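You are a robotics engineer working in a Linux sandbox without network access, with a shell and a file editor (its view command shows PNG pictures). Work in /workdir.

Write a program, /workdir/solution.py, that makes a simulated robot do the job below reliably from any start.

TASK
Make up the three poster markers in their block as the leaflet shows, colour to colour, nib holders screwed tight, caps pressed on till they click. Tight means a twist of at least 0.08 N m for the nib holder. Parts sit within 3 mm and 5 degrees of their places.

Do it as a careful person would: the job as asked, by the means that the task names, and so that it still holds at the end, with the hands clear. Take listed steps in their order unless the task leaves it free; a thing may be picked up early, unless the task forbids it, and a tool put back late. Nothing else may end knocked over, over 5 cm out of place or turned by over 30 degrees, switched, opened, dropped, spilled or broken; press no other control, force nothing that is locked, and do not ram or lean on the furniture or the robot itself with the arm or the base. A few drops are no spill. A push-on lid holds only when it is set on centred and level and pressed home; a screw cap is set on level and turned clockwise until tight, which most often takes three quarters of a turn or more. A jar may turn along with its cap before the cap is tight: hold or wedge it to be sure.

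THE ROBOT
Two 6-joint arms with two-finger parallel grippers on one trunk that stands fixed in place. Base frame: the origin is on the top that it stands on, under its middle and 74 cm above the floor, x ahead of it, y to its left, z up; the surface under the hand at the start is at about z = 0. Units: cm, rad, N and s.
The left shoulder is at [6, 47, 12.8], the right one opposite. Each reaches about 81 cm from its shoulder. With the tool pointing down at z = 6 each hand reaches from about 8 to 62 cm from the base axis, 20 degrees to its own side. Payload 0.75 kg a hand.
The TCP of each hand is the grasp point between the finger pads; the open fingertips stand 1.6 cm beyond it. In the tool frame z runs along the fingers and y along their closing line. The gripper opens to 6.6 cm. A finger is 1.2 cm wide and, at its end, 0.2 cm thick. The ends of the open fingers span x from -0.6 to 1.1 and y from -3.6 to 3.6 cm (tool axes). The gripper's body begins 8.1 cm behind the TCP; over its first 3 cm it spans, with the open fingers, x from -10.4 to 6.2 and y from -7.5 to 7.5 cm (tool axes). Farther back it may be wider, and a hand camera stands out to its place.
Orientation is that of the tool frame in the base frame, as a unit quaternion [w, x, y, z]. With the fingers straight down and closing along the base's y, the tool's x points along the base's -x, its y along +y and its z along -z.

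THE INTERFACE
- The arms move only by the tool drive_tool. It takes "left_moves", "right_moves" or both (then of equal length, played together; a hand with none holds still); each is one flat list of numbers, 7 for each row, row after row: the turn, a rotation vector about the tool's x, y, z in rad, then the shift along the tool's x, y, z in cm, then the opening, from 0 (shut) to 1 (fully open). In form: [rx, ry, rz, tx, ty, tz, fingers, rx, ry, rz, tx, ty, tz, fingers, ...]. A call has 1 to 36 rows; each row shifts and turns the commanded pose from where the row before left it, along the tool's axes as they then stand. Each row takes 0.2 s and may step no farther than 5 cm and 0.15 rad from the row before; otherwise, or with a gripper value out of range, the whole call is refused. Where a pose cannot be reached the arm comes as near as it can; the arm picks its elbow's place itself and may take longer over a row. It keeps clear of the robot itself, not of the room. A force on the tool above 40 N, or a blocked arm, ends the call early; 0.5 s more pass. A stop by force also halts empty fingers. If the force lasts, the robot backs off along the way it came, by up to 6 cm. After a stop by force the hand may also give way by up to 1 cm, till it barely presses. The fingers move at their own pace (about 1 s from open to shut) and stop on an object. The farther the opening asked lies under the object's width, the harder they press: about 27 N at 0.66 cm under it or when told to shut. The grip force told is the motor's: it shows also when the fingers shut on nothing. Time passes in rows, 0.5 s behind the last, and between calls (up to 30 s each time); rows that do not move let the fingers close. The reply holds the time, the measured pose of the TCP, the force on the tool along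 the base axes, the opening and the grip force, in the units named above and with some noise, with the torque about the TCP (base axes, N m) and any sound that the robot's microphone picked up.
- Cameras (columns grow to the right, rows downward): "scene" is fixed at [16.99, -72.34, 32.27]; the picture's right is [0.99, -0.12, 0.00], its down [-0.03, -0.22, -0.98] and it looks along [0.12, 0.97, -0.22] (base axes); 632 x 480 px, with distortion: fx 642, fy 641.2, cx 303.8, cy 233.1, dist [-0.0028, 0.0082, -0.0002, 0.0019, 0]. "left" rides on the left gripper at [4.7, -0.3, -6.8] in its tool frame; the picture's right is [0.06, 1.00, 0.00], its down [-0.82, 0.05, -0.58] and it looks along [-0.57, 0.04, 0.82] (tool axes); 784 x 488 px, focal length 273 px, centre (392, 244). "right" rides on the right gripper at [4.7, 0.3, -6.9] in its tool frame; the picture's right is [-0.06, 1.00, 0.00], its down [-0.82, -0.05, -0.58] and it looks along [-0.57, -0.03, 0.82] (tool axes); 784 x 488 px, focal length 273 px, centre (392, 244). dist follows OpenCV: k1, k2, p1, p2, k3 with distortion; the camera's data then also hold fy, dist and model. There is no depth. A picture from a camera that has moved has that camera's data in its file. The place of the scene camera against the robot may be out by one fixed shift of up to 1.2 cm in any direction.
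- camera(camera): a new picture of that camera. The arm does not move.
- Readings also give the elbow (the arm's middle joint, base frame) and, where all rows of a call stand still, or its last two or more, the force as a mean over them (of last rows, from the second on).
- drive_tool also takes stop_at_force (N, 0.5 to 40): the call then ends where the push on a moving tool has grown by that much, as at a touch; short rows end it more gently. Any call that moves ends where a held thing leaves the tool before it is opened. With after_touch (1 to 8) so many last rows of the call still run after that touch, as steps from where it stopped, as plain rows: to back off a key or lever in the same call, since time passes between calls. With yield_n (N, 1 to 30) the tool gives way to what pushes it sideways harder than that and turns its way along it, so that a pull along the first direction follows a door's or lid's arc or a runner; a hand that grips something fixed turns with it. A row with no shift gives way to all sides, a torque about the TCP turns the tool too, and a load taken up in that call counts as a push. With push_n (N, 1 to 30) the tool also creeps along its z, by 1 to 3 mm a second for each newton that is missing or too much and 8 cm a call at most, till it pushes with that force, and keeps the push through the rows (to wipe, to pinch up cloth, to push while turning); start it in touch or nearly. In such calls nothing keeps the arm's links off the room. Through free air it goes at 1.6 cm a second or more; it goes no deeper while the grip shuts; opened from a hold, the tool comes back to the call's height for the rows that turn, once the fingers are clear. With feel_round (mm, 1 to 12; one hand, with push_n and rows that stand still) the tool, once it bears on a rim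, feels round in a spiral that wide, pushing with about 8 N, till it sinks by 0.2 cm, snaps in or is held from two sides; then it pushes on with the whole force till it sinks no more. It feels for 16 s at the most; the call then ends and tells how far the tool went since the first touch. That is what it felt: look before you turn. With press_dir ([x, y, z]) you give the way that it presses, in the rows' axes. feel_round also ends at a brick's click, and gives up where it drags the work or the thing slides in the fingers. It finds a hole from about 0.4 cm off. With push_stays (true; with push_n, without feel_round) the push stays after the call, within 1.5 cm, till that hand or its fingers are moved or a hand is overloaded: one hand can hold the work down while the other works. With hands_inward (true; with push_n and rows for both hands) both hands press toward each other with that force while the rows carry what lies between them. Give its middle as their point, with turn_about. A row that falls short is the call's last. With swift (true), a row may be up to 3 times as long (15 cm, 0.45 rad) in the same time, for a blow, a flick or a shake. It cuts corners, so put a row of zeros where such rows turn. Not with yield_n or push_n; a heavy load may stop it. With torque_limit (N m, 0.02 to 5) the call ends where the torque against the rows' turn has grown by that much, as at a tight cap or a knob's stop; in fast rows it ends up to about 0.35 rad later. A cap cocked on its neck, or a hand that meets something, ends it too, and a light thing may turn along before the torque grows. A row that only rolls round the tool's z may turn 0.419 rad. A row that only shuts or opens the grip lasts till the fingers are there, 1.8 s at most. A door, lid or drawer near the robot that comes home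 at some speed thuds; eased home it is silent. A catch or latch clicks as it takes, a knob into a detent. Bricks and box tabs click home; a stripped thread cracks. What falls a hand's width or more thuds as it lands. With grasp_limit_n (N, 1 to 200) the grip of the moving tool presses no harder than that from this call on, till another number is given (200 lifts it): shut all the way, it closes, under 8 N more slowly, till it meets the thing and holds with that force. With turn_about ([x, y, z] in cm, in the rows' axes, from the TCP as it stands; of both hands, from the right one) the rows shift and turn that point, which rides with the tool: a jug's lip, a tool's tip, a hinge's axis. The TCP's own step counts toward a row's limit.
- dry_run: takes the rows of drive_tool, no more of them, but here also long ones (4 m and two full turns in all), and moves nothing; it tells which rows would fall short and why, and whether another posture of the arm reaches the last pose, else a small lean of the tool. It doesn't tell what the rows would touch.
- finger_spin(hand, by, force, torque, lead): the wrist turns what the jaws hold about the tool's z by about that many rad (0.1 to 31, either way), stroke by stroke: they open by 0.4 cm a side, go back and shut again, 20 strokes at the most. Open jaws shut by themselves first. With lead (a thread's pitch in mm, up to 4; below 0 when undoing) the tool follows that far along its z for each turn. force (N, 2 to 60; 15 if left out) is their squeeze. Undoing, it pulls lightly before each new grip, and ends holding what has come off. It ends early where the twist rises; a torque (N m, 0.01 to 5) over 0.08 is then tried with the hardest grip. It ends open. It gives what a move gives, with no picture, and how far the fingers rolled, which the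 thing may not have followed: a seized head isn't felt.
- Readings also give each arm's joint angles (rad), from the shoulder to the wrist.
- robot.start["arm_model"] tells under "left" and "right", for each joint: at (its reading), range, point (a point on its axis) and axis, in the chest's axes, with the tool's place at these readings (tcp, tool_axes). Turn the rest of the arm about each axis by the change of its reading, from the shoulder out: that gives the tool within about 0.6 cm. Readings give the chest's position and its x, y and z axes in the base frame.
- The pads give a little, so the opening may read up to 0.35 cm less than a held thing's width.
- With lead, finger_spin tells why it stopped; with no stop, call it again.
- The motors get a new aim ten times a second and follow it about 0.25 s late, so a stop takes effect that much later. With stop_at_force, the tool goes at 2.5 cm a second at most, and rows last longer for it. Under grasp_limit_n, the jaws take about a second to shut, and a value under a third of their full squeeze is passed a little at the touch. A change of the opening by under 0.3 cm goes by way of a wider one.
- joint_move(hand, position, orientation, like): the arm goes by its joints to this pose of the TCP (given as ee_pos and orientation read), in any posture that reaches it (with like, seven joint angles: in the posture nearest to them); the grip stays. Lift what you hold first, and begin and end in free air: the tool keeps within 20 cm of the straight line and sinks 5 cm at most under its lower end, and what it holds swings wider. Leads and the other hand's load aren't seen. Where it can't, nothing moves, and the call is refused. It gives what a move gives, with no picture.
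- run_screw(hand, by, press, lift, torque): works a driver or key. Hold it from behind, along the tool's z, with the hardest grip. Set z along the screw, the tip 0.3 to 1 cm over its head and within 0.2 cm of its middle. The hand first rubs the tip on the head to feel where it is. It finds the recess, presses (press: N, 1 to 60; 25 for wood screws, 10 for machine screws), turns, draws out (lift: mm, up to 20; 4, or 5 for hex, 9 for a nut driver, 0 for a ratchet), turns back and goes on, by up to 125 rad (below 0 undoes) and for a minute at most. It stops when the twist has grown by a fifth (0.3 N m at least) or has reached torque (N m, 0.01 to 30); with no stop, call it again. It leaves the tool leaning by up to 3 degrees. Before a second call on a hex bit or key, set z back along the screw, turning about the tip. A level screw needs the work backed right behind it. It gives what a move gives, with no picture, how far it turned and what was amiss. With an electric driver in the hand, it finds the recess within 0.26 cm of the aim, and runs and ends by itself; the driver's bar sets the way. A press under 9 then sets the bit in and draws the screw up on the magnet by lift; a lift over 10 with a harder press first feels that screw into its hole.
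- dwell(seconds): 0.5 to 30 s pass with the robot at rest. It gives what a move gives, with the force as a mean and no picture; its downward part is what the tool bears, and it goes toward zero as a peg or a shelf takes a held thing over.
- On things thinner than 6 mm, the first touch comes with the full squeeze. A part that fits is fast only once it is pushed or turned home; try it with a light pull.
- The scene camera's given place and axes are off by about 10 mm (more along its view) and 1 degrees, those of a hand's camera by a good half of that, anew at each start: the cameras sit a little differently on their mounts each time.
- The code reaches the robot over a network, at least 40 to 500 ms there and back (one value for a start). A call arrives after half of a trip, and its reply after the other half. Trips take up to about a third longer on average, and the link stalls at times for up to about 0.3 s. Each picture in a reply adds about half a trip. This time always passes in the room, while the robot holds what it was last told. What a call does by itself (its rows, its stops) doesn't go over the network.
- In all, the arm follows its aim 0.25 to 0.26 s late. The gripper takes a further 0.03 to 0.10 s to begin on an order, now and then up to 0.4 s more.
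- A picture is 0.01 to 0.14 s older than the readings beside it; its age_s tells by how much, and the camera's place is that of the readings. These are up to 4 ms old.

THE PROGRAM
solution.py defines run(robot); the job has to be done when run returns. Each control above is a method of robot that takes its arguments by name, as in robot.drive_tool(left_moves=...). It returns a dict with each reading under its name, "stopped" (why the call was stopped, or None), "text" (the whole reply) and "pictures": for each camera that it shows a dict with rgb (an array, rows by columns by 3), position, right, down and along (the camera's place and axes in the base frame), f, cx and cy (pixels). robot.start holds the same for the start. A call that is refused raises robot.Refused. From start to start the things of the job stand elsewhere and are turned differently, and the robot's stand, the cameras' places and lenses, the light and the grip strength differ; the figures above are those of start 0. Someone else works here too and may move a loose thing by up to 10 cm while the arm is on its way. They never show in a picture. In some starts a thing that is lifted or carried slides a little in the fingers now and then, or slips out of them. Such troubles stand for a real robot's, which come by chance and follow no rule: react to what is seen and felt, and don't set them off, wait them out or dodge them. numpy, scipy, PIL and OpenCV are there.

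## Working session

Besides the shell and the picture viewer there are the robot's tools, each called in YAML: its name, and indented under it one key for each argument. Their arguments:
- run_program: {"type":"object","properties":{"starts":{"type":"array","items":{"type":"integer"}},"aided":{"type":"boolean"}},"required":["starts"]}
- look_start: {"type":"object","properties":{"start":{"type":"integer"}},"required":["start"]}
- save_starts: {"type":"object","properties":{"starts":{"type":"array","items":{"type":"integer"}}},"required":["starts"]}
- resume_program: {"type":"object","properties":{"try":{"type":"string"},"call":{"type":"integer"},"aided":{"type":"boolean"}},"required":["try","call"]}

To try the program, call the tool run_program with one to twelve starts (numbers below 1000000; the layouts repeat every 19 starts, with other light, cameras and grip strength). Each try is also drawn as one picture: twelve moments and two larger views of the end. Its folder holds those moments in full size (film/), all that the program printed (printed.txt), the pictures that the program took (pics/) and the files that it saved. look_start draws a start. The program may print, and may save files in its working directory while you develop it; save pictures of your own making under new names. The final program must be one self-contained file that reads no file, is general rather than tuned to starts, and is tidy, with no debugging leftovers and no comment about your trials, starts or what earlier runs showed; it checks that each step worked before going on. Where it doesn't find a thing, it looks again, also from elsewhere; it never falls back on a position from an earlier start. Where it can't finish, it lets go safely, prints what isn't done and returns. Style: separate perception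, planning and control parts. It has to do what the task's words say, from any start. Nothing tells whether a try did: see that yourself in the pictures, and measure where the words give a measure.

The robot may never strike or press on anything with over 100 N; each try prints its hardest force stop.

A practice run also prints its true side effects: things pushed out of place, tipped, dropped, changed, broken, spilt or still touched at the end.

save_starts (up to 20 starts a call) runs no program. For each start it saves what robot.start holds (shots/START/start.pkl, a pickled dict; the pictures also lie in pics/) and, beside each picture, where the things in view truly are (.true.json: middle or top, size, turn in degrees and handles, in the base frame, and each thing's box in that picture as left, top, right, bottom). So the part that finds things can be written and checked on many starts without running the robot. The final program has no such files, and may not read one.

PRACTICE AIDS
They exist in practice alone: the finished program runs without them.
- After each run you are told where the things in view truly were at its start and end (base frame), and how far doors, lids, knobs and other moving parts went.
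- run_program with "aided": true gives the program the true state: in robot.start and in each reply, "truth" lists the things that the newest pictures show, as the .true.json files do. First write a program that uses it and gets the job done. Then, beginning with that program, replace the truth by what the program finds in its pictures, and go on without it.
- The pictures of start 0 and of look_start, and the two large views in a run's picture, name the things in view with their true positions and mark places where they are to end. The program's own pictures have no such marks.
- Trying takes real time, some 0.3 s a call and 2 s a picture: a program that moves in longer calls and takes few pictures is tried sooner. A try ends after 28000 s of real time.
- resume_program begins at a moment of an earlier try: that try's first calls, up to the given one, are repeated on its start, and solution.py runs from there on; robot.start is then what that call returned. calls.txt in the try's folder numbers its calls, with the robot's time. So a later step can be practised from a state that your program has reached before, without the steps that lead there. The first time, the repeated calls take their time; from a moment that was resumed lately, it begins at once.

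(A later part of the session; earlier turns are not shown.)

```bash
cd /workdir && cat src/e_scene.py
```

```text
# ======================================================================
# Perception: what stands where
# ======================================================================

ALL_PARTS = [(kind, colour) for kind in SHAPES for colour in COLOURS]
SURE = 0.5


class Part:
    """One piece of a marker; its frame has its origin at the foot and z along its axis."""

    def __init__(self, kind, colour, frame):
        self.kind, self.colour, self.frame, self.shape = kind, colour, frame, SHAPES[kind]
        self.placed, self.fast, self.turns, self.score = False, False, 0.0, 0.0

    def __str__(self):
        return f"{self.colour} {self.kind}"

    @property
    def key(self):
        return self.kind, self.colour

    @property
    def middle(self):
        return apply(self.frame, self.shape.height / 2 * Z)

    @property
    def upright(self):
        return bool(self.frame[2, 2] > 0.5)

    @property
    def in_holder(self):
        return self.kind == "cartridge" and self.upright and not self.placed

    def at(self, frame):
        return Part(self.kind, self.colour, frame)

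    def solids(self):
        return part_solids(self.shape, self.frame)

    def outline(self, view, room):
        """The edges that a view can show of the part, in the part's frame."""
        eye = view.camera[:3, 3]
        return self.shape.outline(apply(inv(self.frame), eye), self.colour).without(
            lambda points: room.hides(apply(self.frame, points), eye))


class Scene:
    """The block, the parts whose places are known, and the other things on the table."""

    def __init__(self, fixed):
        self.fixed, self.clutter = fixed, []
        self.block, self.holder = None, None
        self.slots, self.parts = {}, {}

    def room(self, *without):
        solids = self.fixed + self.clutter
        for frame, size in ((self.block, BLOCK_SIZE), (self.holder, HOLDER_SIZE)):
            if frame is not None:
                solids = solids + [solid(frame @ pose(size[2] / 2 * Z), size / 2)]
        return Room(solids + [s for part in self.parts.values() if part not in without for s in part.solids()])

    def missing(self):
        return [key for key in ALL_PARTS if key not in self.parts]

    def forget(self, part):
        self.parts.pop(part.key, None)

    def marker(self, colour):
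        """The parts of one colour that are in their places, from the barrel up."""
        return [part for kind in SHAPES for part in [self.parts.get((kind, colour))] if part and part.placed]

    def empty_slots(self):
        return [slot for colour, slot in self.slots.items() if not self.marker(colour)]

    def axis(self, colour):
        """The frame on the table's level whose z is the axis of a marker."""
        return self.block @ pose(self.slots[colour] * SOCKET_PITCH * X)

    def place(self, part, height):
        part.placed, part.frame = True, self.axis(part.colour) @ pose(height * Z)
        self.parts[part.key] = part

    def move_block(self, block):
        self.block = levelled(block)
        for part in self.parts.values():
            if part.placed:
                self.place(part, part.frame[2, 3])

    def behind_markers(self, view, block):
        """The pixels that the markers hide if the block is at this pose."""
        hulls = [apply(part.frame, hull) for part in self.parts.values() if part.placed for hull in part.shape.hulls()]
        return view.cover(hulls, block @ inv(self.block))

    def sight_block(self, view, guess):
        """The fit of the block near a guess, or None if it is not there."""
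        hidden = view.hidden | self.behind_markers(view, guess)
        fit = fit_block(view, guess, hidden, self.empty_slots(), level=True)
        return fit if fit and all(self.slots[c] == slot for slot, c in read_tags(view, fit.pose, hidden).items()) else None

    def seek_block(self, views):
        """Finds the block anew, wherever it stands; tells whether it was found."""
        fits = [self.sight_block(view, self.block) for view in views]
        if not any(fits):
            rough = [find_block(view, view.hidden, self.empty_slots(), lambda at: self.behind_markers(view, at)) for view in views]
            fits = [self.sight_block(view, levelled(fit.pose)) for view, fit in zip(views, rough) if fit]
        if any(fits):
            self.move_block(max(filter(None, fits), key=lambda fit: fit.share * fit.count).pose)
        return any(fits)

    def seek_parts(self, views, held):
        """Finds the loose parts anew, on the table or else on the block or the holder."""
        loose = [part for part in self.parts.values() if not part.placed and part not in held]
        for view in views:
            view.hidden = view.hidden | self.behind_markers(view, self.block)
        holder, self.holder = self.holder, None
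        room = self.room(*loose, *held)
        found = find_parts(views, [part.key for part in loose] + self.missing(), room)
        moved = {key: part for key, part in found.items() if part.score > (0.9 if key in self.parts else SURE)
                 and not (key in self.parts and alike(part, self.parts[key]))}
        self.parts.update(moved)
        self.holder = holder_pose(self.parts.values(), holder) if any(part.in_holder for part in moved.values()) else holder
        if self.missing():
            found = find_parts(views, self.missing(), self.room(*held), (BLOCK_SIZE[2], HOLDER_SIZE[2]))
            self.parts.update({key: part for key, part in found.items() if part.score > SURE and self.borne(part)})

    def borne(self, part):
        """Whether something lies right under a part."""
        return self.room(part).distances(part.middle[None] - (part.shape.height / 2 if part.upright else part.shape.radius) * Z).min() < 0.5


def fit_loose(view, part, room, reaches=(14, 10, 6, 4, 2), stray=(0.8, 0.8, 0.2)):
    """Fits a part that rests on the table or in the holder."""
    frame, middle, outline = part.frame, part.middle, part.outline(view, room)
    lean = 0.025 if part.in_holder else 0.008
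    return Fit([(view, view.hidden)], lambda x: shifted(turned(frame, x[3:], middle), x[:3]), lambda eye, k: outline,
               [*stray, lean, lean, 0.15], reaches)


def fit_held(view, part, tool, grasp):
    """Fits a part between the fingers; grasp is its last known pose in the tool frame.

    A cartridge's foot mirrors its surroundings and its head lies in the shade, so any edge counts there.
    """
    def attempt(outline, reaches, x=None, lean=0.1):
        return Fit([(view, view.fingers)], lambda y: tool @ twist(y) @ grasp, lambda eye, k: outline,
                   [0.3, 0.05, 0.3, 0.04, lean, 0.04], reaches, x)

    eye = apply(inv(tool @ grasp), view.camera[:3, 3])
    coloured = part.shape.outline(eye, part.colour)
    if part.kind != "cartridge":
        return attempt(coloured, (14, 10, 6, 4, 2), lean=0.015 if part.kind == "cap" else 0.1)
    middle = coloured.without(lambda points: np.abs(points[:, 2] - 7.6) > 2.65)
    x = attempt(middle, (20, 14, 10, 6, 4, 2), lean=0.003).x
    ends = part.shape.outline(eye, "any", "any").without(lambda points: np.abs(points[:, 2] - 7.6) < 2.65)
    foot = ends.without(lambda points: points[:, 2] > 0)
    whole = middle.include(ends).include(foot).include(foot)
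    fits = [attempt(whole, (3, 2, 2), x + [0, 0, 0, 0, lean, 0]) for lean in np.arange(-4, 5) * 1.2 * DEG]
    return max(fits, key=lambda fit: fit.share - abs(fit.x[4]))


def fit_marker(view, scene, colour, axis, stray=0.5, held=None):
    """Fits the axis of a marker, as far as that is made up, starting from a guess."""
    marker, top, outline = scene.marker(colour), pose(NECK_TOP * Z), Outline()
    room, eye = scene.room(held, *marker), apply(inv(axis), view.camera[:3, 3])
    for k, part in enumerate(marker):
        if part.kind != "cartridge":
            lift = part.frame[2, 3]
            shown = Outline().include(part.shape.outline(eye - lift * Z, colour), lift)
            for upper in marker[k + 1:]:
                foot = upper.frame[2, 3] * Z
                shown = shown.without(lambda points: ~upper.shape.in_sight(points - foot, eye - foot))
            outline.include(shown.without(lambda points: room.hides(apply(axis, points), view.camera[:3, 3])))
    return Fit([(view, view.hidden)], lambda x: axis @ top @ twist(x) @ inv(top), lambda eye, k: outline,
               [stray, stray, 0.1, 0.008, 0.008, 0.04], (16, 12) * (stray > 0.3) + (8, 5, 3, 2))


def table_tint(views):
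    """The colour of the table, as one camera shows it."""
    grid = np.stack(np.meshgrid(np.arange(10, 42.0), np.arange(-30, 40.0), [0.0]), -1).reshape(-1, 3)
    levels = np.vstack([view.lookup(view.levels(), uv[shown]) for view in views for uv, shown in [view.shows(grid)]])
    return np.median(-np.diff(levels, axis=1), 0)


def leaning_board(cells):
    """The solid for a leaflet that stands on these cells of the table, facing the robot."""
    ys = np.unique(cells[:, 1])
    front = np.array([[cells[cells[:, 1] == y, 0].min(), y] for y in ys])
    slopes = [(b[0] - a[0]) / (b[1] - a[1]) for a, b in zip(front, front[12:])]
    frame = level_pose(0, 0, -np.arctan(np.median(slopes)) if slopes else 0.0)
    x, y = (front @ frame[:2, :2]).T
    along = y[np.abs(x - np.median(x)) < 1.5]
    foot = frame @ pose((np.median(x) - 0.7, (along.min() + along.max()) / 2, 0), rot(LEAFLET_LEAN * Y))
    return solid(foot @ pose((7, 0, LEAFLET_LENGTH / 2)), (7, np.ptp(along) / 2 + 1, LEAFLET_LENGTH / 2))


def find_clutter(views, known):
    """Solids for the bulky things that are not in the known room: all that no view sees the table through."""
    step = 0.5
    grid = np.stack(np.meshgrid(np.arange(0, 68, step), np.arange(-56, 56, step), np.arange(9.0), indexing="ij"), -1)
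    seen, free = np.zeros((2, *grid.shape[:3]), bool)
    for view in views:
        uv, shown = view.shows(grid)
        shown &= np.linalg.norm(grid - view.camera[:3, 3], axis=-1) < 65
        seen |= shown
        free |= shown & (view.lookup(cv2.erode(view.layer("table"), np.ones((3, 3))), uv) > 0.5)
    heights, cells = np.cumprod(~free, 2).sum(2) * seen[..., 0], grid[:, :, 0]
    apart = known.distances(cells.reshape(-1, 3) + Z).min(0).reshape(heights.shape) > 2.0
    bulky = cv2.morphologyEx(np.uint8(apart & (heights > 4)), cv2.MORPH_OPEN, cv2.getStructuringElement(cv2.MORPH_ELLIPSE, (7, 7)))
    count, labels = cv2.connectedComponents(bulky)
    solids = []
    for k in range(1, count):
        mine = cells[labels == k][:, :2]
        if mine[:, 0].max() > 62 and mine[:, 0].min() > 30:
            solids.append(leaning_board(mine))
        else:
            (x, y), size, turn = cv2.minAreaRect(np.float32(mine))
            height = min(np.percentile(heights[labels == k], 25) - 0.5, 8)
            solids.append(solid(level_pose(x, y, turn * DEG), (size[0] / 2 + 0.5, size[1] / 2 + 0.5, height)))
    return solids


def paint(view, part, room):
    """How well the picture's colours fit a part, from 0 to 1, and how much of the part is in sight."""
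    eye = view.camera[:3, 3]
    local, patches = apply(inv(part.frame), eye), part.shape.patches
    facing = np.sum(patches[:, 3:6] * unit(local - patches[:, :3]), 1)
    patches, area = patches[facing > 0.1], (facing ** 2 * patches[:, 6])[facing > 0.1]
    area = area * part.shape.in_sight(patches[:, :3], local)
    points, white = apply(part.frame, patches[:, :3]), patches[:, 7] > 0
    uv, shown = view.shows(points)
    weight = area * shown * ~room.hides(points, eye)
    tinted = weight[~white] @ view.lookup(view.layer(part.colour), uv[~white]) / max(weight[~white].sum(), 1e-6)
    whitened = (weight[white] @ view.lookup(view.layer("white"), uv[white]) + 0.035) / (weight[white].sum() + 0.15)
    fits = tinted * (0.3 + 0.7 * ramp(whitened, 0.1, 0.75)) if part.kind != "cap" else tinted
    return float(fits), float(weight.sum() / max(area.sum(), 1e-6))


def guesses(view, blob, kind, colour, floors):
    """Ways in which a part of this kind could make a patch of colour."""
    shape = SHAPES[kind]
    tinted = shape.patches[shape.patches[:, 7] == 0]
    middle = np.average(tinted[:, 2], weights=tinted[:, 6])
    blob = blob[::max(len(blob) // 150, 1)]
    frames = []
    for floor in floors:
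        spots = view.on_level(blob, floor + shape.radius)[:, :2]
        main = heading(np.linalg.eigh(np.cov(spots.T))[1][:, 1])
        for yaw in main + np.arange(0, 2 * np.pi, np.pi if shape.height > 8 else np.pi / 4):
            centre = spots.mean(0) + (shape.height / 2 - middle) * np.array([np.cos(yaw), np.sin(yaw)])
            frames.append(shifted(lying_pose(shape, centre, yaw), floor * Z))
        if kind != "cartridge":
            spot = view.on_level(blob, floor + middle).mean(0)
            frames += [level_pose(*spot[:2], yaw, floor) for yaw in ((0, 0.5, 1.0) if kind == "barrel" else (0,))]
    if kind == "cartridge":
        outward = view.on_level(blob, 0) - view.camera[:3, 3]
        top = blob[np.argsort(np.linalg.norm(outward, axis=1))[-max(len(blob) // 8, 1):]].mean(0)
        frames += [level_pose(*view.on_level(uv, z)[:2], 0, HOLDER_FLOOR) for uv, z in ((top, 10.0), (blob.mean(0), 7.5))]
    return [Part(kind, colour, frame) for frame in frames]


def sightings(view, wanted, room, floors=(0.0,)):
    """Everything in one view that may be a wanted (kind, colour), as (score, part, how exact)."""
    def around(part):
        return room.plus([solid(pose(part.frame[:3, 3] * [1, 1, 0]), (2, 2, HOLDER_SIZE[2]))]) if part.in_holder else room

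    def looks(part, blob):
        fits, share = paint(view, part, around(part))
        covered = view.lookup(view.cover(part.shape.hulls(), part.frame, 1), blob).mean()
        return fits * covered * ramp(share, 0.2, 0.5) * (1.0 if part.upright != (part.kind == "barrel") else 0.8)

    found, eye = [], view.camera[:3, 3]
    for colour in {colour for _, colour in wanted}:
        for blob in view.blobs((view.layer(colour) > 0.5) & ~view.hidden, 40):
            spot = view.on_level(blob.mean(0), 4.5)
            if norm(spot - eye) > 55 or room.hides(view.on_level(blob[::len(blob) // 20], 7.0), eye).all():
                continue
            ranked = []
            for kind in [kind for kind, c in wanted if c == colour]:
                options = [(looks(part, blob), part) for part in guesses(view, blob, kind, colour, floors)
                           if -2 < part.middle[0] < 62 and abs(part.middle[1]) < 56]
                for upright in (True, False):
                    ranked += sorted((o for o in options if o[1].upright == upright), key=lambda o: -o[0])[:2 - upright]
            for score, part in sorted(ranked, key=lambda o: -o[0])[:4]:
                if score > 0.15:
                    fit = fit_loose(view, part, around(part), (6, 4, 2), (1.2, 1.2, 0.03))
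                    part.frame = fit.pose
                    score = fit.share * looks(part, blob) * ramp(fit.count, 5, 20)
                    if score > 0.2:
                        found.append((score, part, 1 / norm(part.middle - eye) ** 2))
    return found


def alike(a, b):
    return a.key == b.key and norm(a.middle - b.middle) < 1.8 and a.frame[:3, 2] @ b.frame[:3, 2] > 0.9


def find_parts(views, wanted, room, floors=(0.0,)):
    """The wanted parts that the views agree on, each with its score."""
    seen = [sightings(view, wanted, room, floors) for view in views]
    ranked = []
    for _, part, _ in (s for some in seen for s in some):
        groups = [[s for s in some if alike(s[1], part)] for some in seen]
        scores, parts, exact = zip(*[max(group, key=lambda s: s[0]) for group in groups if group])
        weights = np.array(scores) ** 2 * exact
        best = parts[int(np.argmax(weights))]
        shift = np.average([p.middle for p in parts], 0, weights) - best.middle
        merged = best.at(shifted(best.frame, shift))
        merged.score = float(np.sum(np.array(scores) ** 2))
        ranked.append(merged)
    found = {}
    for part in sorted(ranked, key=lambda part: -part.score):
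        if part.key not in found and all(Room(other.solids()).distances(part.middle[None]).min() > 0.3 for other in found.values()):
            found[part.key] = part
    return found


def holder_pose(parts, last=None):
    """The holder's pose from the cartridges that stand in it in a row; one alone is taken for its middle."""
    spots = np.array([part.middle[:2] for part in parts if part.in_holder])
    if len(spots) > 1:
        return level_pose(*spots.mean(0), heading(np.linalg.svd(spots - spots.mean(0))[2][0]))
    return pose(np.r_[spots[0], 0], last) if len(spots) else last


def white_balance(views, block):
    """Gains that make the top of the block grey, as one camera shows it."""
    points = apply(block, [[x, 2.6, BLOCK_SIZE[2]] for x in np.arange(-9, 9.1)])
    whites = np.vstack([view.lookup(view.image, uv[shown & (view.lookup(view.layer("white"), uv) > 0.5)])
                        for view in views for uv, shown in [view.shows(points)]])
    return np.median(whites[:, 1:2] / whites, 0) if len(whites) > 10 else np.ones(3)
```

```bash
cd /workdir && cat src/f_planning.py
```

```text
# ======================================================================
# Planning: free room, grips, routes and the way of a part to its place
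# ======================================================================

HANGING = np.diag([-1.0, 1.0, -1.0])
APPROACH = 4.5
CAMERA_PLACE = (4.7, 0.0, -6.8)
SWEEP_STEP = 0.135
FIRST_VIEWS = ((24, 42, 28, -90, 0), (20, 38, 28, -90, 25), (33, 18, 26, -90, 0), (17, 16, 28, -90, 25), (27, 12, 27, 0, 30))
FURTHER_VIEWS = ((22, 30, 26, 0, 0), (34, 34, 26, 0, 15), (22, 8, 26, -45, 0), (30, 10, 26, -120, 10), (26, 26, 26, 90, 0))
TILTS = (0, 12, 24, 35, 45, 52, 60, 90, 120, 128, 135, 145)


def tool_pose(position, azimuth=0.0, tilt=0.0):
    """Fingers down, then swung by tilt so that they point along the azimuth."""
    return pose(position, rot(azimuth * Z) @ rot(-tilt * Y) @ HANGING)


def backed(tool, distance):
    return tool @ pose(-distance * Z)


def shell(low, high, spacing=1.7):
    """Points on the faces of a box."""
    axes = [np.linspace(a, b, int(np.ceil((b - a) / spacing)) + 1) for a, b in zip(low, high)]
    points = np.stack(np.meshgrid(*axes), -1).reshape(-1, 3)
    return points[((points == low) | (points == high)).any(1)]


HAND_BOXES = (((-2.2, -7.5, -10.5), (2.2, 7.5, -7.6)), ((-3.6, -2.5, -14.0), (3.0, 2.5, -9.0)),
              ((2.0, -1.1, -9.7), (6.2, 1.1, -7.7)), ((-10.4, -2.4, -14.0), (-5.5, 2.4, -9.6)),
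              ((-11.5, -2.4, -12.8), (-10.4, 2.4, -11.4)))
HAND_BODY = np.vstack([balls(shell(*box), 0.7) for box in HAND_BOXES] + [balls(np.outer([-15, -17.5, -20], Z), 4.3)])
FINGER_SECTIONS = ((1.6, -0.4, 1.0, 0.2), (0.8, -0.6, 1.1, 0.55), (-0.4, -0.9, 1.3, 1.1), (-1.7, -1.3, 1.6, 1.65),
                   (-3.0, -1.8, 2.0, 2.2), (-4.2, -2.2, 2.6, 2.5), (-5.5, -2.6, 2.9, 2.6), (-6.7, -2.3, 2.5, 2.6))
FINGER = np.array([[x, y, z] for z, low, high, thick in FINGER_SECTIONS
                   for x in np.linspace(low, high, 3 if z > -2 else 5) for y in (0.1 * (1.6 - z), thick)])


def hand_balls(*openings):
    finger = np.vstack([FINGER + opening / 2 * Y for opening in openings])
    return np.vstack([HAND_BODY, balls(finger, 0.3), balls(finger * [1, -1, 1], 0.3)])


def part_balls(shape, frame):
    """Balls that fill a part, in the frame that the part's pose is given in."""
    heights = np.linspace(shape.radius, shape.height - shape.radius, 7)
    return balls(apply(frame, np.outer(heights, Z)), shape.radius + 0.2)


def arm_solids(chain, q):
    tool, joints, _ = chain.frames(q)
    boxes = HAND_BOXES + (((-2.6, -6, -7.6), (2.9, 6, 1.6)), ((-4, -4, -23), (4, 4, -14)))
    return ([solid(tool @ pose(np.add(a, b) / 2), np.subtract(b, a) / 2 + 1.5) for a, b in boxes]
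            + [rod(joints[1], joints[2], 7.5), rod(joints[2], joints[4], 6)])


def robot_solids(chains):
    mast = [rod(0 * Z, 5 * Z, 5.0), rod(0 * Z, 12 * Z, 3.6), rod(10 * Z, np.array([-12.0, 0, 55]), 3.5)]
    feet = [chain.shoulder * [1, 1, 0] for chain in chains]
    return mast + [rod(foot, foot + height * Z, radius) for foot in feet for height, radius in ((1.5, 10.5), (17, 7.0))]


def posture(chain, tool):
    """Joint angles for a pose, clear of the joints' ends and of a straight wrist, or None."""
    for q in chain.postures(tool):
        if q[4] > 0.25 and q[2] > 0.2 and chain.margin(q) > 0.07:
            return q
    return None


def strain(q):
    """How awkward a posture is."""
    return 2.5 * max(0.6 - q[2], 0) + 4 * max(0.6 - q[4], q[4] - 1.9, 0) + 0.15 * abs(q[3]) + 0.05 * abs(q[5]) + 0.3 * max(q[2] - 2.2, 0)


def crowding(clearance):
    return 3.0 * max(1 - clearance / 1.3, 0) ** 2


def home_posture(chain):
    side = np.sign(chain.shoulder[1])
    return posture(chain, tool_pose(chain.shoulder * [1, 1, 0] + [22, -6 * side, 29], -0.25 * side, 15 * DEG))


def joint_steps(chain, a, b, spacing):
    ends = [chain.frames(q)[0] for q in (a, (a + b) / 2, b)]
    length = sum(norm(v[:3, 3] - u[:3, 3]) + 14 * norm(rotvec(inv(u) @ v)) for u, v in zip(ends, ends[1:]))
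    count = int(max(length, 10 * np.abs(b - a).max()) / spacing) + 1
    return [a + (b - a) * k / count for k in range(1, count + 1)], length


def route(chain, start, goal, room, hand):
    """Joint waypoints from one posture to another that keep clear of everything, or None."""
    def raised(q, lift):
        tool = chain.forward(q)
        inward = unit((chain.shoulder - tool[:3, 3]) * [1, 1, 0])
        for pull in (0, 0.5, 1.0) if lift else ():
            found = posture(chain, shifted(tool, lift * (Z + pull * inward)))
            if found is not None and np.abs(found - q).max() < 1.6:
                return [found]
        return []

    ends = [(chain.forward(q)[:3, 3], room.arm_clearance(chain, q, hand)) for q in (start, goal)]
    known = {}

    def free(a, b):
        key = (a.tobytes(), b.tobytes())
        if key not in known:
            steps = joint_steps(chain, a, b, 1.6)[0]
            known[key] = all(room.arm_clearance(chain, q, hand) > min(2.0, *(
                gap - 0.15 + 0.12 * norm(chain.forward(q)[:3, 3] - at) for at, gap in ends)) for q in steps[::3] + steps)
        return known[key]

    home = home_posture(chain)
    lifts = (0, 4, 9, 16)
    outs, ins = [raised(start, lift) for lift in lifts], [raised(goal, lift) for lift in lifts]
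    middles = [[]] + [[q] for q in raised((start + goal) / 2, 8) + raised((start + goal) / 2, 16)] + [[home]]
    middles += [[np.r_[home[:3], start[3:]], np.r_[home[:3], goal[3:]]]]
    middles += [[np.r_[start[0], home[1:3], start[3:]], np.r_[goal[0], home[1:3], goal[3:]]]]
    ways = [[start, *a, *m, *b, goal] for a in outs for m in middles for b in ins]
    ways.sort(key=lambda way: sum(np.abs((b - a) * [3, 3, 2, 1, 1, 0.6]).sum() + 0.1 for a, b in zip(way, way[1:])))
    return next((way[1:] for way in ways if all(free(a, b) for a, b in zip(way, way[1:]))), None)


def survey_poses(chain, further=False):
    """Tool poses high over the table from which a hand's camera sees its half of it."""
    side = np.sign(chain.shoulder[1])
    spots = FURTHER_VIEWS if further else FIRST_VIEWS
    return [tool_pose((x, side * y, z), side * azimuth * DEG, tilt * DEG) for x, y, z, azimuth, tilt in spots]


def lookout(chain, room, tool, hand, load, watched):
    """A posture beside a pose from which the camera sees past the load to some points, or None."""
    inward, options = unit((chain.shoulder - tool[:3, 3]) * [1, 1, 0]), []
    for side in (-2.8, 2.8, -1.5, 1.5):
        for back in (0, 2, 4):
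            beside = shifted(tool @ pose(side * Y), back * inward)
            q = posture(chain, beside)
            clear = -1 if q is None else room.arm_clearance(chain, q, hand)
            if clear > 0.2:
                unseen = room.plus(load(beside)).hides(watched, apply(beside, CAMERA_PLACE)).mean()
                options.append((3 * unseen + 0.3 * crowding(clear) + 0.5 * strain(q) + 0.05 * back, q))
    return min(options, key=lambda option: option[0])[1] if options else None


def sweep(chain, q, point, room, hand):
    """Postures that turn the tool clockwise about an upright axis, as far as it is free to both sides of q."""
    tool, halves = chain.forward(q), []
    for way in (1, -1):
        half = [q]
        while True:
            step = chain.inverse(turned(tool, way * len(half) * SWEEP_STEP * Z, point), half[-1])
            if (step is None or chain.margin(step) < 0.12 or min(step[2], step[4]) < 0.2
                    or np.abs(step - half[-1]).max() > 2 * SWEEP_STEP or room.arm_clearance(chain, step, hand) < 0.4):
                break
            half.append(step)
        halves.append(half)
    return halves[0][::-1] + halves[1][1:]


def nearest(path, q):
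    return int(np.argmin(np.linalg.norm(np.array(path) - q, axis=1)))


class Grip:
    """A way to hold a part: how high on it, how far tilted off its axis, and with which side up."""

    def __init__(self, arm, kind, height, tilt, flipped):
        self.arm, self.kind, self.height, self.tilt, self.flipped = arm, kind, height, tilt, flipped
        pad = np.array([0.3 * min(tilt / 20, 1), 0, 0.9 + 0.2 * np.sin(tilt * DEG)])
        self.tool = tool_pose(height * Z, 0, tilt * DEG) @ pose(rotation=rot(np.pi * flipped * Z)) @ pose(-pad)
        self.width = 2 * SHAPES[kind].radius


def grips_for(arms, kind):
    return [Grip(arm, kind, height, tilt, flipped) for arm in arms for height in RULES[kind].heights for tilt in TILTS
            for flipped in (False, True) if tilt or not flipped]


class Stance:
    """One grip on a part that is at one pose."""

    def __init__(self, grip, part, opening, cost):
        self.grip, self.part, self.opening, self.cost = grip, part, opening, cost
        self.tool = part @ grip.tool


class Rest:
    """A place of a part, as all the poses that look alike, and how high it lifts to get clear of it.

    A grip costs more for each time that it is listed as having failed.
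    """

    def __init__(self, kind, frame, room, rise=2.5, final=False, failed=()):
        self.kind, self.room, self.rise, self.final, self.failed = kind, room, rise, final, failed
        count = 4 if kind == "barrel" else 24
        if abs(frame[2, 2]) > 0.5:
            self.poses = [frame @ pose(rotation=rot(2 * np.pi * k / count * Z)) for k in range(count)]
        else:
            down = heading(frame[:3, :3].T @ -Z)
            self.poses = [frame @ pose(rotation=rot((down + lean) * Z)) for lean in ((0,) if count == 4 else (0, -0.3, 0.3))]
        self.with_part = room.plus(part_solids(SHAPES[kind], frame))
        self.known = {}

    def stance(self, grip):
        if grip not in self.known:
            self.known[grip] = self.seek(grip)
        return self.known[grip]

    def seek(self, grip):
        chain, rule = grip.arm.chain, RULES[self.kind]
        extra = rule.placing(grip) if self.final else 0.3 * grip.flipped
        short, lowest = rule.short(grip) if self.final else 0.0, hand_balls(grip.width)
        if extra is None or (apply(self.poses[0] @ grip.tool, lowest[:, :3])[:, 2] - lowest[:, 3]).min() < -0.15:
            return None
        options = []
        for k, part in enumerate(self.poses):
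            part = shifted(part, short * Z)
            tool = part @ grip.tool
            if tool[2, 2] > -0.45 or norm(apply(tool, -20 * Z) - chain.shoulder) > 61:
                continue
            path = [posture(chain, t) for t in (tool, backed(tool, APPROACH), shifted(tool, (self.rise - short) * Z))]
            if all(q is not None for q in path) and np.ptp(path, axis=0).max() < 1.3:
                askew = 1.0 if k and len(self.poses) == 3 else 0.0
                watched = apply(part, np.outer(grip.height + np.array([-1.3, 0, 1.0]), Z))
                unseen = self.room.hides(watched, apply(backed(tool, APPROACH), CAMERA_PLACE), 0.5).sum()
                hardship = 8 * max(0.75 - path[2][2], 0) if self.final else 2.0 * unseen
                options.append((extra + askew + hardship + 1.5 * self.failed.count(grip) + max(map(strain, path)), part, path))
        best = None
        for cost, part, path in sorted(options, key=lambda option: option[0]):
            if best and cost >= best.cost:
                break
            for gap, penalty in ((0.5, 0),) if self.final else ((1.1, 0), (0.6, 0.8)):
                hand = hand_balls(grip.width + 2 * gap, grip.width)
                clear = self.room.arm_clearance(chain, path[0], hand, table=False)
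                if clear > 0:
                    halfway = backed(part @ grip.tool, APPROACH / 2)
                    clear = min(clear, self.room.clearance(halfway, hand, table=False),
                                self.room.arm_clearance(chain, path[1], hand), self.room.arm_clearance(chain, path[2], hand))
                if clear > 0 and self.with_part.clearance(part @ grip.tool, HAND_BODY, table=False) > 0:
                    total = cost + penalty + crowding(clear) + 0.4 * crowding(self.room.clearance(part @ grip.tool, HAND_BODY))
                    if best is None or total < best.cost:
                        best = Stance(grip, part, grip.width + 2 * gap, total)
                if clear > 1.3:
                    break
        return best


def cheapest(stances):
    return min(filter(None, stances), key=lambda stance: stance.cost, default=None)


class InHand:
    """The place of a part that is held: there is only the one grip."""

    def __init__(self, grip, frame):
        self.held = Stance(grip, frame, grip.width, 0.0)

    def stance(self, grip):
        return self.held if grip is self.held.grip else None


def free_spots(room, chains, count=3):
    """Roomy places on the table, first of all where both arms reach."""
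    grid = np.stack(np.meshgrid(np.arange(10, 44, 1.5), np.arange(-27, 30, 1.5), [1.0]), -1).reshape(-1, 3)
    space = room.distances(grid).min(0)
    reach = np.max([np.linalg.norm((grid - chain.shoulder)[:, :2], axis=1) for chain in chains], 0)
    score = np.where(space > 3, np.minimum(space, 8) - 0.4 * np.maximum(reach - 54, 0), -np.inf)
    spots = []
    while len(spots) < count and score.max() > -np.inf:
        spots.append(grid[score.argmax()] * [1, 1, 0])
        score[np.linalg.norm(grid - spots[-1], axis=1) < 8] = -np.inf
    return spots


def stopovers(kind, room, chains):
    """Where and how a part may be put down on its way, to be gripped anew, each with a cost."""
    shape, rests = SHAPES[kind], []
    for spot in free_spots(room, chains):
        frames = [(level_pose(*spot[:2], yaw), 3.0) for yaw in RULES[kind].standing_yaws]
        frames += [(lying_pose(shape, spot, k * np.pi / 6), RULES[kind].laying_cost) for k in range(12)]
        for frame, cost in frames:
            clear = room.clearance(np.eye(4), part_balls(shape, frame), table=False)
            if clear > 1.0:
                rests.append((Rest(kind, frame, room), cost + 0.2 * (4 - clear)))
    return rests


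def plan_moves(start, goal, grips, between_rests):
    """The cheapest way from one rest to another: its cost and a list of (stance to pick, stance to put down), or None."""
    def move(a, b):
        ends = (b, a) if b is goal and a is not start else (a, b)
        pairs = [(a.stance(g), b.stance(g)) for g in grips if all(end.stance(g) for end in ends)]
        return min(((p.cost + q.cost, [(p, q)]) for p, q in pairs), key=lambda m: m[0], default=(np.inf, None))

    best = move(start, goal)
    if best[0] > 4:
        rests = between_rests()
        firsts = [(rest, cost + total, moves) for rest, cost in rests if cost < best[0]
                  for total, moves in [move(start, rest)] if moves]
        for rest, cost, moves in sorted(firsts, key=lambda first: first[1]):
            if cost < best[0]:
                total, last = move(rest, goal)
                best = (cost + total, moves + last) if cost + total < best[0] else best
        if best[1] is None:
            lasts = [(rest, cost + total, moves) for rest, cost in rests for total, moves in [move(rest, goal)] if moves]
            for a, cost_a, first in sorted(firsts, key=lambda m: m[1])[:8]:
                for b, cost_b, last in sorted(lasts, key=lambda m: m[1])[:8]:
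                    total, middle = move(a, b)
                    if cost_a + total + cost_b < best[0]:
                        best = (cost_a + total + cost_b, first + middle + last)
    return best


class Rule:
    """What sets one kind of part apart when it is put in its place.

    Its foot goes in at the height mouth, rests at the height foot and is fast at the height home. A grip
    is tilted by most degrees at most, and costs per_degree for each degree away from the best tilt.
    """

    def __init__(self, mouth, foot, home, heights, best, most, per_degree, standing_yaws=(0,), laying_cost=5.0):
        self.mouth, self.foot, self.home, self.heights = mouth, foot, home, heights
        self.best, self.most, self.per_degree = best, most, per_degree
        self.standing_yaws, self.laying_cost = standing_yaws, laying_cost

    def short(self, grip):
        """How far above its end the fingers have to let the part go."""
        return max(self.mouth + 1.5 - grip.height - self.foot, 0.0) if grip.kind == "cartridge" else 0.0

    def placing(self, grip):
        """The cost of setting the part in with a grip, or None if the camera could not watch its foot."""
        x, _, z = inv(grip.tool)[:3, 3]
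        if grip.flipped or grip.tilt > self.most or x > 4.9 + 0.12 * z:
            return None
        return abs(grip.tilt - self.best) * self.per_degree + 0.3 * self.short(grip)


RULES = {"barrel": Rule(BLOCK_SIZE[2], SOCKET_FLOOR, SOCKET_FLOOR, (4.6,), 24, 60, 0.03, (0, np.pi / 6, np.pi / 3), 3.2),
         "cartridge": Rule(NECK_TOP, 1.25, 1.25, (10.7, 9.0, 7.0, 6.0), 24, 52, 0.05, ()),
         "nib holder": Rule(12.75, 10.65, 10.05, (1.8,), 0, 52, 0.15),
         "cap": Rule(15.35, 13.3, 13.15, (1.9,), 0, 52, 0.1)}
```

```bash
cd /workdir && cat src/g_arm.py
```

```text
# ======================================================================
# Control: one arm
# ======================================================================

JOINT_PLAY = np.array([0.17, 1.0, 0.42, 0.18, 0.3, 0.22]) * DEG
ROW_SHIFT, ROW_TURN, MAX_ROWS = 4.9, 0.147, 36


def read_pose(reply, side):
    w, x, y, z = reply[side + "_orientation"]
    return pose(reply[side + "_ee_pos"], Rotation.from_quat([x, y, z, w]).as_matrix())


def camera_pose(picture):
    u, _, v = np.linalg.svd(np.stack([picture["right"], picture["down"], picture["along"]], 1))
    return pose(picture["position"], u @ v)


class Arm:
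    """Drives one arm in true coordinates.

    The joints read off by fixed offsets and lag their aim by some play. The offsets come from
    the calibration; the play, and the aim that the robot holds, are learnt from every move.
    """

    def __init__(self, robot, side):
        start = robot.start
        self.robot, self.side = robot, side
        self.chain = Chain(start["arm_model"][side], np.array(start["chest position"]))
        self.offsets, self.play, self.heard = np.zeros(6), JOINT_PLAY.copy(), ""
        self.read(start)
        self.aim = self.reading.copy()
        self.opening = float(np.clip(self.width / FULL_OPENING, 0, 1))
        self.given_mount = inv(read_pose(start, side)) @ camera_pose(start["pictures"][side])
        self.mount, self.balance, self.table_tint = self.given_mount, np.ones(3), np.zeros(2)
        self.held, self.grasp, self.hold = None, None, None

    def read(self, reply):
        """Merges the joint readings with the finer reading of the tool's pose."""
        q = np.array(reply[self.side + "_joint angles"])[self.chain.used]
        tool, jac = self.chain.jacobian(q)
        read = read_pose(reply, self.side)
        weights = 1 / np.array([0.02, 0.02, 0.02, 0.0008, 0.0008, 0.0008])
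        jac = weights[:, None] * jac
        error = weights * np.r_[read[:3, 3] - tool[:3, 3], rotvec(read @ inv(tool))]
        self.reading = q + np.linalg.solve(jac.T @ jac + np.eye(6) / 0.0006 ** 2, jac.T @ error)
        self.width = reply[self.side + "_gripper_width"]
        self.force = np.array(reply[self.side + "_wrist_force"])
        self.heard += str(reply.get("heard") or "")
        self.reply = reply

    @property
    def q(self):
        return self.reading + self.offsets

    @property
    def tool(self):
        return self.chain.forward(self.q)

    def send(self, aims, **options):
        """Plays a list of joint aims, a row each, split up where a row would be too long."""
        rows, steps, last = [], [self.aim], self.chain.forward(self.aim)
        for aim in aims:
            step, first = untwist(inv(last) @ self.chain.forward(aim)), steps[-1]
            count = int(1.05 * max(norm(step[:3]) / ROW_SHIFT, norm(step[3:]) / ROW_TURN)) + 1
            for k in range(1, count + 1):
                steps.append(first + (aim - first) * k / count)
                here = self.chain.forward(steps[-1])
                step, last = untwist(inv(last) @ here), here
                rows.append([float(v) for v in (*step[3:], *step[:3], self.opening)])
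        for k in range(0, len(rows), MAX_ROWS):
            chunk = [v for row in rows[k:k + MAX_ROWS] for v in row]
            self.read(self.robot.drive_tool(**{self.side + "_moves": chunk}, **options))
            self.aim = steps[min(k + MAX_ROWS, len(rows))]
            if self.reply["stopped"]:
                self.aim = self.reading.copy()
                return False
        return True

    def follow(self, path, rest=True, learn=True, **options):
        """Takes the joints along a path of true angles, leading each by its play."""
        path = [q - self.offsets for q in path]
        aims, before, way = [], self.reading, np.zeros(6)
        run = np.zeros(6)
        for q in path:
            step = q - before
            now = np.where(np.abs(step) > 0.01 * DEG, np.sign(step), way)
            run = np.where(now == way, run, 0) + np.abs(step)
            aims.append(q + now * self.play)
            before, way = q, now
        done = self.send(aims + ([aims[-1], aims[-1], path[-1]] if rest else []), **options)
        if done and learn:
            short = path[-1] - self.reading
            moved = run > 0.25 * DEG
            self.aim = self.aim - np.where(moved, 0.5, 0.3) * np.clip(short, -2 * DEG, 2 * DEG)
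            self.play = np.clip(self.play + 0.15 * moved * way * short, 0.4 * JOINT_PLAY, 1.8 * JOINT_PLAY)
        return done

    def line(self, goal, step=3.0, turn=0.1, start=None):
        """Joint angles along the straight way to a pose, or None if the arm cannot follow it."""
        q = self.q if start is None else start
        here, path = self.chain.forward(q), []
        gap = untwist(inv(here) @ goal)
        count = int(max(norm(gap[:3]) / step, norm(gap[3:]) / turn)) + 1
        for k in range(1, count + 1):
            q = self.chain.inverse(between(here, goal, k / count), q)
            if q is None or self.chain.margin(q - self.offsets) < 0.02:
                return None
            path.append(q)
        return path

    def grip(self, width, rows=1, **options):
        self.opening = float(np.clip(width / FULL_OPENING, 0, 1))
        return self.send([self.aim] * rows, **options)

    def push(self, force, rows=4, **options):
        """Presses straight down with a force."""
        down = [float(v) for v in self.tool[:3, :3].T @ -Z]
        self.send([self.aim] * rows, push_n=force, press_dir=down, **options)
        self.aim = self.reading.copy()

    def shoot(self):
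        return Shot(self, self.robot.camera(camera=self.side)["pictures"][self.side])


class Shot:
    """A picture with the readings that go with it, so that it can be placed anew after calibrating."""

    def __init__(self, arm, picture):
        self.arm, self.picture, self.reading, self.width = arm, picture, arm.reading.copy(), arm.width
        self.load = [apply(arm.grasp, hull) for hull in arm.held.shape.hulls()] if arm.held else []
        self.block = None

    def view(self):
        arm = self.arm
        tool = arm.chain.forward(self.reading + arm.offsets)
        view = View(self.picture, tool @ arm.mount, arm.balance, arm.table_tint)
        view.fingers = view.cover(finger_hulls(self.width), tool)
        view.hidden = view.fingers | view.cover(self.load, tool)
        return view


def calibrate(arms, shots, block):
    """Sets the joint offsets of both arms so that all shots agree on the block; returns its pose.

    A shot that shows the block holds its pose in the camera's frame and the covariance of that.
    """
    spread = np.r_[np.tile(np.array([1.5, 0.4, 0.5, 2.5, 2.0, 4.0]) * DEG, 2), 30, 30, 1]
    slack = np.diag([0.08, 0.08, 0.06, 0.003, 0.003, 0.002]) ** 2
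    shots = [shot for shot in shots if shot.block]
    whiten = [np.linalg.inv(np.linalg.cholesky(4 * shot.block[1] + slack)) for shot in shots]

    def misfits(x):
        place = inv(block @ level_pose(*x[12:]))
        tools = [shot.arm.chain.forward(shot.reading + x[6 * arms.index(shot.arm):][:6]) for shot in shots]
        return np.array([w @ untwist(place @ tool @ shot.arm.mount @ shot.block[0]) for shot, tool, w in zip(shots, tools, whiten)])

    x, trust = np.r_[arms[0].offsets, arms[1].offsets, 0, 0, 0], 1.0
    for _ in range(2):
        x, _ = gauss_newton(lambda y: np.r_[y / spread, (trust * misfits(y)).ravel()], x, 3)
        trust = 1 / np.sqrt(1 + np.sum(misfits(x) ** 2, 1, keepdims=True) / 25)
    arms[0].offsets, arms[1].offsets = x[:6], x[6:12]
    return block @ level_pose(*x[12:])
```

```bash
cd /workdir && cat src/h_hands.py
```

```text
# ======================================================================
# Control: moving, looking, picking up and putting down
# ======================================================================

class Setback(Exception):
    """A step did not work out; the job makes things safe, looks again and tries anew."""


class Hands:
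    """Both arms in the scene, and the skills that all steps share."""

    def __init__(self, robot):
        self.robot = robot
        self.arms = [Arm(robot, side) for side in ("left", "right")]
        self.chains = [arm.chain for arm in self.arms]
        self.scene = Scene(robot_solids(self.chains))
        self.busy = self.arms[0]

    def other(self, arm):
        return self.arms[1 - self.arms.index(arm)]

    def room_for(self, arm, *without):
        other = self.other(arm)
        return self.scene.room(arm.held, other.held, *without).plus(arm_solids(other.chain, other.q))

    def hand(self, arm):
        """Balls that fill the hand and what it holds."""
        if arm.held:
            return np.vstack([hand_balls(arm.width), part_balls(arm.held.shape, arm.grasp)])
        return hand_balls(max(arm.width, arm.opening * FULL_OPENING))

    def look(self, arm):
        return arm.shoot().view()

    def drive(self, arm, path, **options):
        done = arm.follow(path, **options)
        self.check_hold(arm)
        if not done:
            raise Setback(f"the {arm.side} arm was stopped")

    def check_hold(self, arm):
        part = arm.held
        if part and arm.width < part.shape.radius:
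            arm.held = None
            self.scene.forget(part)
            raise Setback(f"the {part} slipped out of the fingers")

    def way(self, arm, goal):
        """Joint angles that lead round everything to a pose or to a posture, or None."""
        q = posture(arm.chain, goal) if goal.ndim == 2 else goal
        if q is None:
            return None
        room, hand, home = self.room_for(arm), self.hand(arm), home_posture(arm.chain)
        legs = [route(arm.chain, arm.q, q, room, hand)]
        if not all(legs):
            legs = [route(arm.chain, arm.q, home, room, hand), route(arm.chain, home, q, room, hand)]
        if not all(legs):
            return None
        path = [arm.q]
        for waypoint in sum(legs, []):
            path += joint_steps(arm.chain, path[-1], waypoint, 4.0 if arm.held else 5.0)[0]
        return path[1:]

    def travel(self, arm, goal):
        path = self.way(arm, goal)
        if path is None:
            raise Setback(f"the {arm.side} arm has no free way")
        self.drive(arm, path)

    def slide(self, arm, goal, within=None, step=3.0, **options):
        """Moves the tool straight to a pose, and again till it is within so many cm of it."""
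        for _ in range(3 if within else 1):
            path = arm.line(goal, step)
            if path is None:
                raise Setback(f"the {arm.side} arm does not reach")
            self.drive(arm, path, **options)
            if within and norm(arm.tool[:3, 3] - goal[:3, 3]) < within:
                break

    def park(self, arm):
        home = home_posture(arm.chain)
        if np.abs(arm.q - home).max() > 0.15:
            self.travel(arm, home)

    def approach(self, stance):
        """Brings the open fingers before a stance, with the other arm out of the way."""
        arm = self.busy = stance.grip.arm
        self.park(self.other(arm))
        arm.opening = stance.opening / FULL_OPENING
        self.travel(arm, backed(stance.tool, APPROACH))
        return arm

    def get_clear(self, arm):
        """Lets go of all that the hand does not carry, and draws it back and up."""
        def go(*goals):
            paths = [path for path in map(arm.line, goals) if path and room.arm_clearance(arm.chain, path[-1], hand) > least]
            if paths:
                self.drive(arm, paths[0])

        room, hand = self.room_for(arm), self.hand(arm)
        least = min(room.arm_clearance(arm.chain, arm.q, hand) - 0.3, 0.5)
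        if not arm.held:
            arm.grip(max(arm.width, 3.6), grasp_limit_n=200)
        if not arm.held and arm.tool[2, 3] < 20:
            go(backed(arm.tool, APPROACH))
        if arm.tool[2, 3] < 26:
            go(*[shifted(arm.tool, lift * Z) for lift in (10, 6, 3)])

    def tour(self, arm, further):
        """Shots of the table from several places."""
        self.park(self.other(arm))
        arm.opening, shots = float(not arm.held), []
        for tool in survey_poses(arm.chain, further):
            path = self.way(arm, tool)
            if path:
                self.drive(arm, path)
                shots.append(arm.shoot())
        return shots

    def survey(self):
        """Calibrates cameras and arms, and finds the block, the parts and what is in the way."""
        scene, shots = self.scene, [Shot(arm, self.robot.start["pictures"][arm.side]) for arm in self.arms]
        scene.clutter = [solid(pose((25, 0, 6)), (25, 38, 7))]
        for arm in self.arms:
            arm.grip(FULL_OPENING / 2)
        narrow = [arm.shoot() for arm in self.arms]
        for further in (False, True):
            for arm, extra in zip(self.arms, narrow):
                shots += self.tour(arm, further)
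                pictures = [(shot.picture, shot.width) for shot in [s for s in shots if s.arm is arm][1:4] + [extra]]
                arm.mount = fit_mount(pictures, arm.given_mount, fit_mount(pictures[:1], arm.given_mount)[0])[0]
            if self.place_block(shots):
                views, scene.clutter, scene.parts = [shot.view() for shot in shots], [], {}
                scene.clutter = find_clutter(views, scene.room())
                scene.parts = find_parts(views, ALL_PARTS, scene.room())
                if not scene.missing() and min(part.score for part in scene.parts.values()) > SURE:
                    break
        if scene.block is None:
            raise Setback("the block was not found")
        scene.holder = holder_pose(scene.parts.values())

    def place_block(self, shots):
        scene, fits = self.scene, []
        for shot in shots:
            view = shot.view()
            fit = find_block(view, view.hidden)
            if fit:
                shot.block = inv(view.camera) @ fit.pose, np.linalg.inv(fit.info)
                fits.append((fit, read_tags(view, fit.pose, view.hidden)))
        fits.sort(key=lambda f: -f[0].sigma[:3].max())
        colours = {slot: colour for _, tags in fits for slot, colour in tags.items()}
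        if len(set(colours.values())) < 3:
            return False
        scene.slots = {colour: slot for slot, colour in colours.items()}
        scene.block = calibrate(self.arms, shots, levelled(fits[-1][0].pose))
        for arm in self.arms:
            arm.balance = arm.balance * white_balance([shot.view() for shot in shots if shot.arm is arm], scene.block)
            arm.table_tint = table_tint([shot.view() for shot in shots if shot.arm is arm])
        return True

    def search(self):
        """Looks over the table till the block and all parts are found again, or there is no other view."""
        scene, shots, found = self.scene, [], False
        for further in (False, True):
            for arm in (self.busy, self.other(self.busy)):
                shots += self.tour(arm, further)
                views = [shot.view() for shot in shots]
                found = scene.seek_block(views)
                if found:
                    scene.seek_parts(views, [arm.held for arm in self.arms])
                    if not scene.missing():
                        return
        if not found:
            raise Setback("the block was not found")

    def pick(self, part, stance, rise):
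        """Grips a part as planned, after a last look at it, and lifts it."""
        arm, grip = self.approach(stance), stance.grip
        frame = self.sight_loose(arm, part) @ inv(part.frame) @ stance.part
        if part.kind != "barrel" and part.upright:
            frame = pose(frame[:3, 3], rot(align(stance.part[:3, 2], frame[:3, 2])) @ stance.part[:3, :3])
        tool, part.frame, arm.hold = frame @ grip.tool, frame, grip
        self.slide(arm, backed(tool, 2.2))
        self.slide(arm, tool, within=0.18)
        grasp = inv(arm.tool) @ frame
        self.close_on(arm, part)
        arm.held, arm.grasp = part, shifted(grasp, -apply(grasp, grip.height * Z)[1] * Y)
        self.slide(arm, shifted(arm.tool, rise * Z), step=1.5)

    def close_on(self, arm, part, **options):
        arm.grip(0, **options)
        if abs(arm.width + 0.15 - 2 * part.shape.radius) > 0.3:
            self.scene.forget(part)
            raise Setback(f"the fingers did not close on the {part}")

    def sight_loose(self, arm, part):
        """The exact pose of a part that should be before the fingers."""
        view, room = self.look(arm), self.scene.room(part)
        fit = fit_loose(view, part, room, (24, 16, 10, 6, 4, 2))
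        if fit.share * paint(view, part.at(fit.pose), room)[0] < (0.15 if part.kind == "cartridge" else 0.4):
            self.scene.forget(part)
            raise Setback(f"the {part} is not where it was")
        return fit.pose

    def sight_held(self, arm, view):
        """Renews the held part's pose in the fingers."""
        fit = fit_held(view, arm.held, arm.tool, arm.grasp)
        if fit.share > 0.3:
            arm.grasp = inv(arm.tool) @ fit.pose

    def release(self, arm, opening):
        """Eases off, opens the fingers and draws them back from the part."""
        part = arm.held
        part.frame, arm.held = arm.tool @ arm.grasp, None
        arm.send([arm.reading.copy()])
        arm.grip(opening)
        self.slide(arm, shifted(backed(arm.tool, APPROACH), 0.3 * Z))

    def put_down(self, arm, stance):
        part = arm.held
        self.travel(arm, shifted(stance.part @ inv(arm.grasp), 2.5 * Z))
        self.sight_held(arm, self.look(arm))
        tool = stance.part @ inv(arm.grasp)
        self.slide(arm, shifted(tool, 0.8 * Z))
        self.slide(arm, shifted(tool, -0.25 * Z), step=0.4, learn=False)
        self.release(arm, stance.opening)
        part.frame = pose(part.frame[:3, 3] * [1, 1, 0] + stance.part[2, 3] * Z, stance.part)
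        part.frame = settled(self.sight_loose(arm, part), part.frame)


class Fitting:
    """Guides a held part by sight onto the axis of its marker and down into its place."""

    def __init__(self, hands, stance):
        self.hands, self.scene, self.stance, self.arm = hands, hands.scene, stance, stance.grip.arm
        self.part, self.rule = self.arm.held, RULES[stance.grip.kind]
        self.axis = self.scene.axis(self.part.colour)
        self.turn = inv(self.axis) @ stance.part

    @property
    def foot(self):
        return apply(inv(self.axis), (self.arm.tool @ self.arm.grasp)[:3, 3])

    def over(self, height, bias=0.0):
        """The tool's pose that has the foot at this height on the axis, the part as upright as the arm can."""
        arm, planned = self.arm, self.stance.tool
        foot = shifted(self.axis @ pose(height * Z, self.turn), bias * np.cross(planned[:3, 1], Z))
        for share in (1.0, 0.6, 0.3, 0.0):
            tool = pose(foot[:3, 3], between(planned, foot @ inv(arm.grasp), share)) @ pose(-arm.grasp[:3, 3])
            if posture(arm.chain, tool) is not None:
                break
        return tool

    def watch(self, first=False):
        """Renews the part's pose in the fingers and that of the axis; tells whether the axis was seen."""
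        scene, colour, view = self.scene, self.part.colour, self.hands.look(self.arm)
        self.hands.sight_held(self.arm, view)
        block = scene.sight_block(view, scene.block) if first or self.part.kind == "barrel" else None
        if block:
            scene.move_block(block.pose)
            self.axis = block.pose @ inv(scene.block) @ scene.axis(colour)
        if self.part.kind == "barrel":
            return bool(block)
        marker = fit_marker(view, scene, colour, levelled(self.axis), 0.5 if first else 0.15, self.part)
        seen = marker.share > 0.45 and marker.count > 25
        self.axis = marker.pose if seen else self.axis
        return seen

    def come_near(self):
        hands, arm, mouth = self.hands, self.arm, self.rule.mouth
        rim = np.array([[x, y, mouth - depth] for depth in (0, 2) for x, y in ((1, 0), (0, 1), (-1, 0), (0, -1))])
        tool, marker = self.over(mouth + 1.4), self.scene.marker(self.part.colour)
        q = lookout(arm.chain, hands.room_for(arm, *marker), tool, hands.hand(arm),
                    lambda at: part_solids(self.part.shape, at @ arm.grasp), apply(self.axis, rim))
        hands.travel(arm, tool if q is None else q)
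        if not self.watch(first=True):
            raise Setback(f"the place for the {self.part} is not where it was")

    def enter(self):
        hands, arm, mouth = self.hands, self.arm, self.rule.mouth
        for bias in (0, 0, -0.15, 0.15, -0.3, 0.3):
            hands.slide(arm, self.over(mouth + 1.2))
            self.watch()
            hands.slide(arm, self.over(mouth + 0.35, bias), within=0.08)
            hands.slide(arm, self.over(mouth - 0.7, bias), step=0.3, learn=False)
            if self.part.kind == "barrel" and self.foot[2] > mouth - 0.4:
                arm.push(6, feel_round=4)
                hands.check_hold(arm)
                self.axis = self.axis @ pose(self.foot * [1, 1, 0])
            if self.foot[2] < mouth - 0.4:
                return
            hands.slide(arm, shifted(arm.tool, 0.7 * Z))
        raise Setback(f"the {self.part} does not go in")

    def lower(self):
        hands, arm = self.hands, self.arm
        if self.part.kind == "nib holder":
            hands.slide(arm, self.over(NECK_TOP + 0.35), within=0.08)
        end = self.stance.part[2, 3]
        hands.slide(arm, self.over(end - 0.25), step=float(np.clip((self.foot[2] - end) / 5, 0.3, 1)), learn=False)
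        if self.foot[2] > max(self.rule.mouth - 1.5, end + 0.4):
            raise Setback(f"the {self.part} is stuck")


SCREW_GRIP, TIGHT_TWIST = 22.0, 0.12
FEWEST_TURNS, FAST_TURNS, MOST_TURNS = 2.3, 2.7, 4.6


class Screwing:
    """Turns a nib holder stroke by stroke along a clockwise path of the fingers round it."""

    def __init__(self, hands, stance, nib, path):
        if len(path) < 6:
            raise Setback(f"there is no room to turn the {nib}")
        self.hands, self.arm, self.opening, self.nib, self.path = hands, stance.grip.arm, stance.opening, nib, path
        self.first = self.index

    @property
    def index(self):
        return nearest(self.path, self.arm.q)

    def onward(self, end, rows_per_step):
        """The joint angles from where the arm is to a place on the path."""
        way, angles = 1 if end > self.index else -1, [self.arm.q]
        for k in range(self.index, end, way):
            step = self.path[k + way] - self.path[k]
            angles += list(np.linspace(angles[-1], angles[-1] + step, rows_per_step(abs(k - self.index)) + 1)[1:])
        return angles

    def wind(self, end):
        """Turns the open fingers to a place on the path, and centres them."""
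        arm, goal = self.arm, self.arm.chain.forward(self.path[end])
        self.hands.drive(arm, self.onward(end, lambda steps: 1), learn=False)
        if norm(arm.tool[:2, 3] - goal[:2, 3]) > 0.12 or abs(arm.tool[2, 3] - goal[2, 3]) > 0.3:
            self.hands.slide(arm, goal, within=0.15)

    def stroke(self, end, slowly=False):
        """Grips, turns to a place on the path and lets go; tells whether the twist stopped the turn."""
        def rows_per_step(steps):
            return 6 if slowly else 3 if nib.turns + steps * SWEEP_STEP / (2 * np.pi) > FAST_TURNS else 1

        arm, nib, start = self.arm, self.nib, self.index
        self.hands.close_on(arm, nib, grasp_limit_n=SCREW_GRIP)
        arm.follow(self.onward(end, rows_per_step), learn=False, torque_limit=TIGHT_TWIST if end > start else 3 * TIGHT_TWIST)
        stopped = arm.reply["stopped"]
        nib.turns += (self.index - start) * SWEEP_STEP / (2 * np.pi)
        arm.grip(self.opening, grasp_limit_n=200)
        if stopped and "torque" not in stopped:
            raise Setback(f"the fingers lost the {nib}")
        return bool(stopped)

    def tighten(self):
        """Tight is what stops a turn and then, gripped anew, a slow one too."""
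        last = len(self.path) - 1
        for _ in range(40):
            self.wind(0)
            if self.stroke(last):
                self.wind(min(self.index, last - 4))
                if self.stroke(self.index + 4, slowly=True):
                    return True
            if self.nib.turns > MOST_TURNS:
                break
        return False

    def loosen(self):
        """Turns back a little, so that a nib holder that sits askew can drop onto its thread."""
        self.wind(len(self.path) - 1)
        self.stroke(max(len(self.path) - 24, 0))
```

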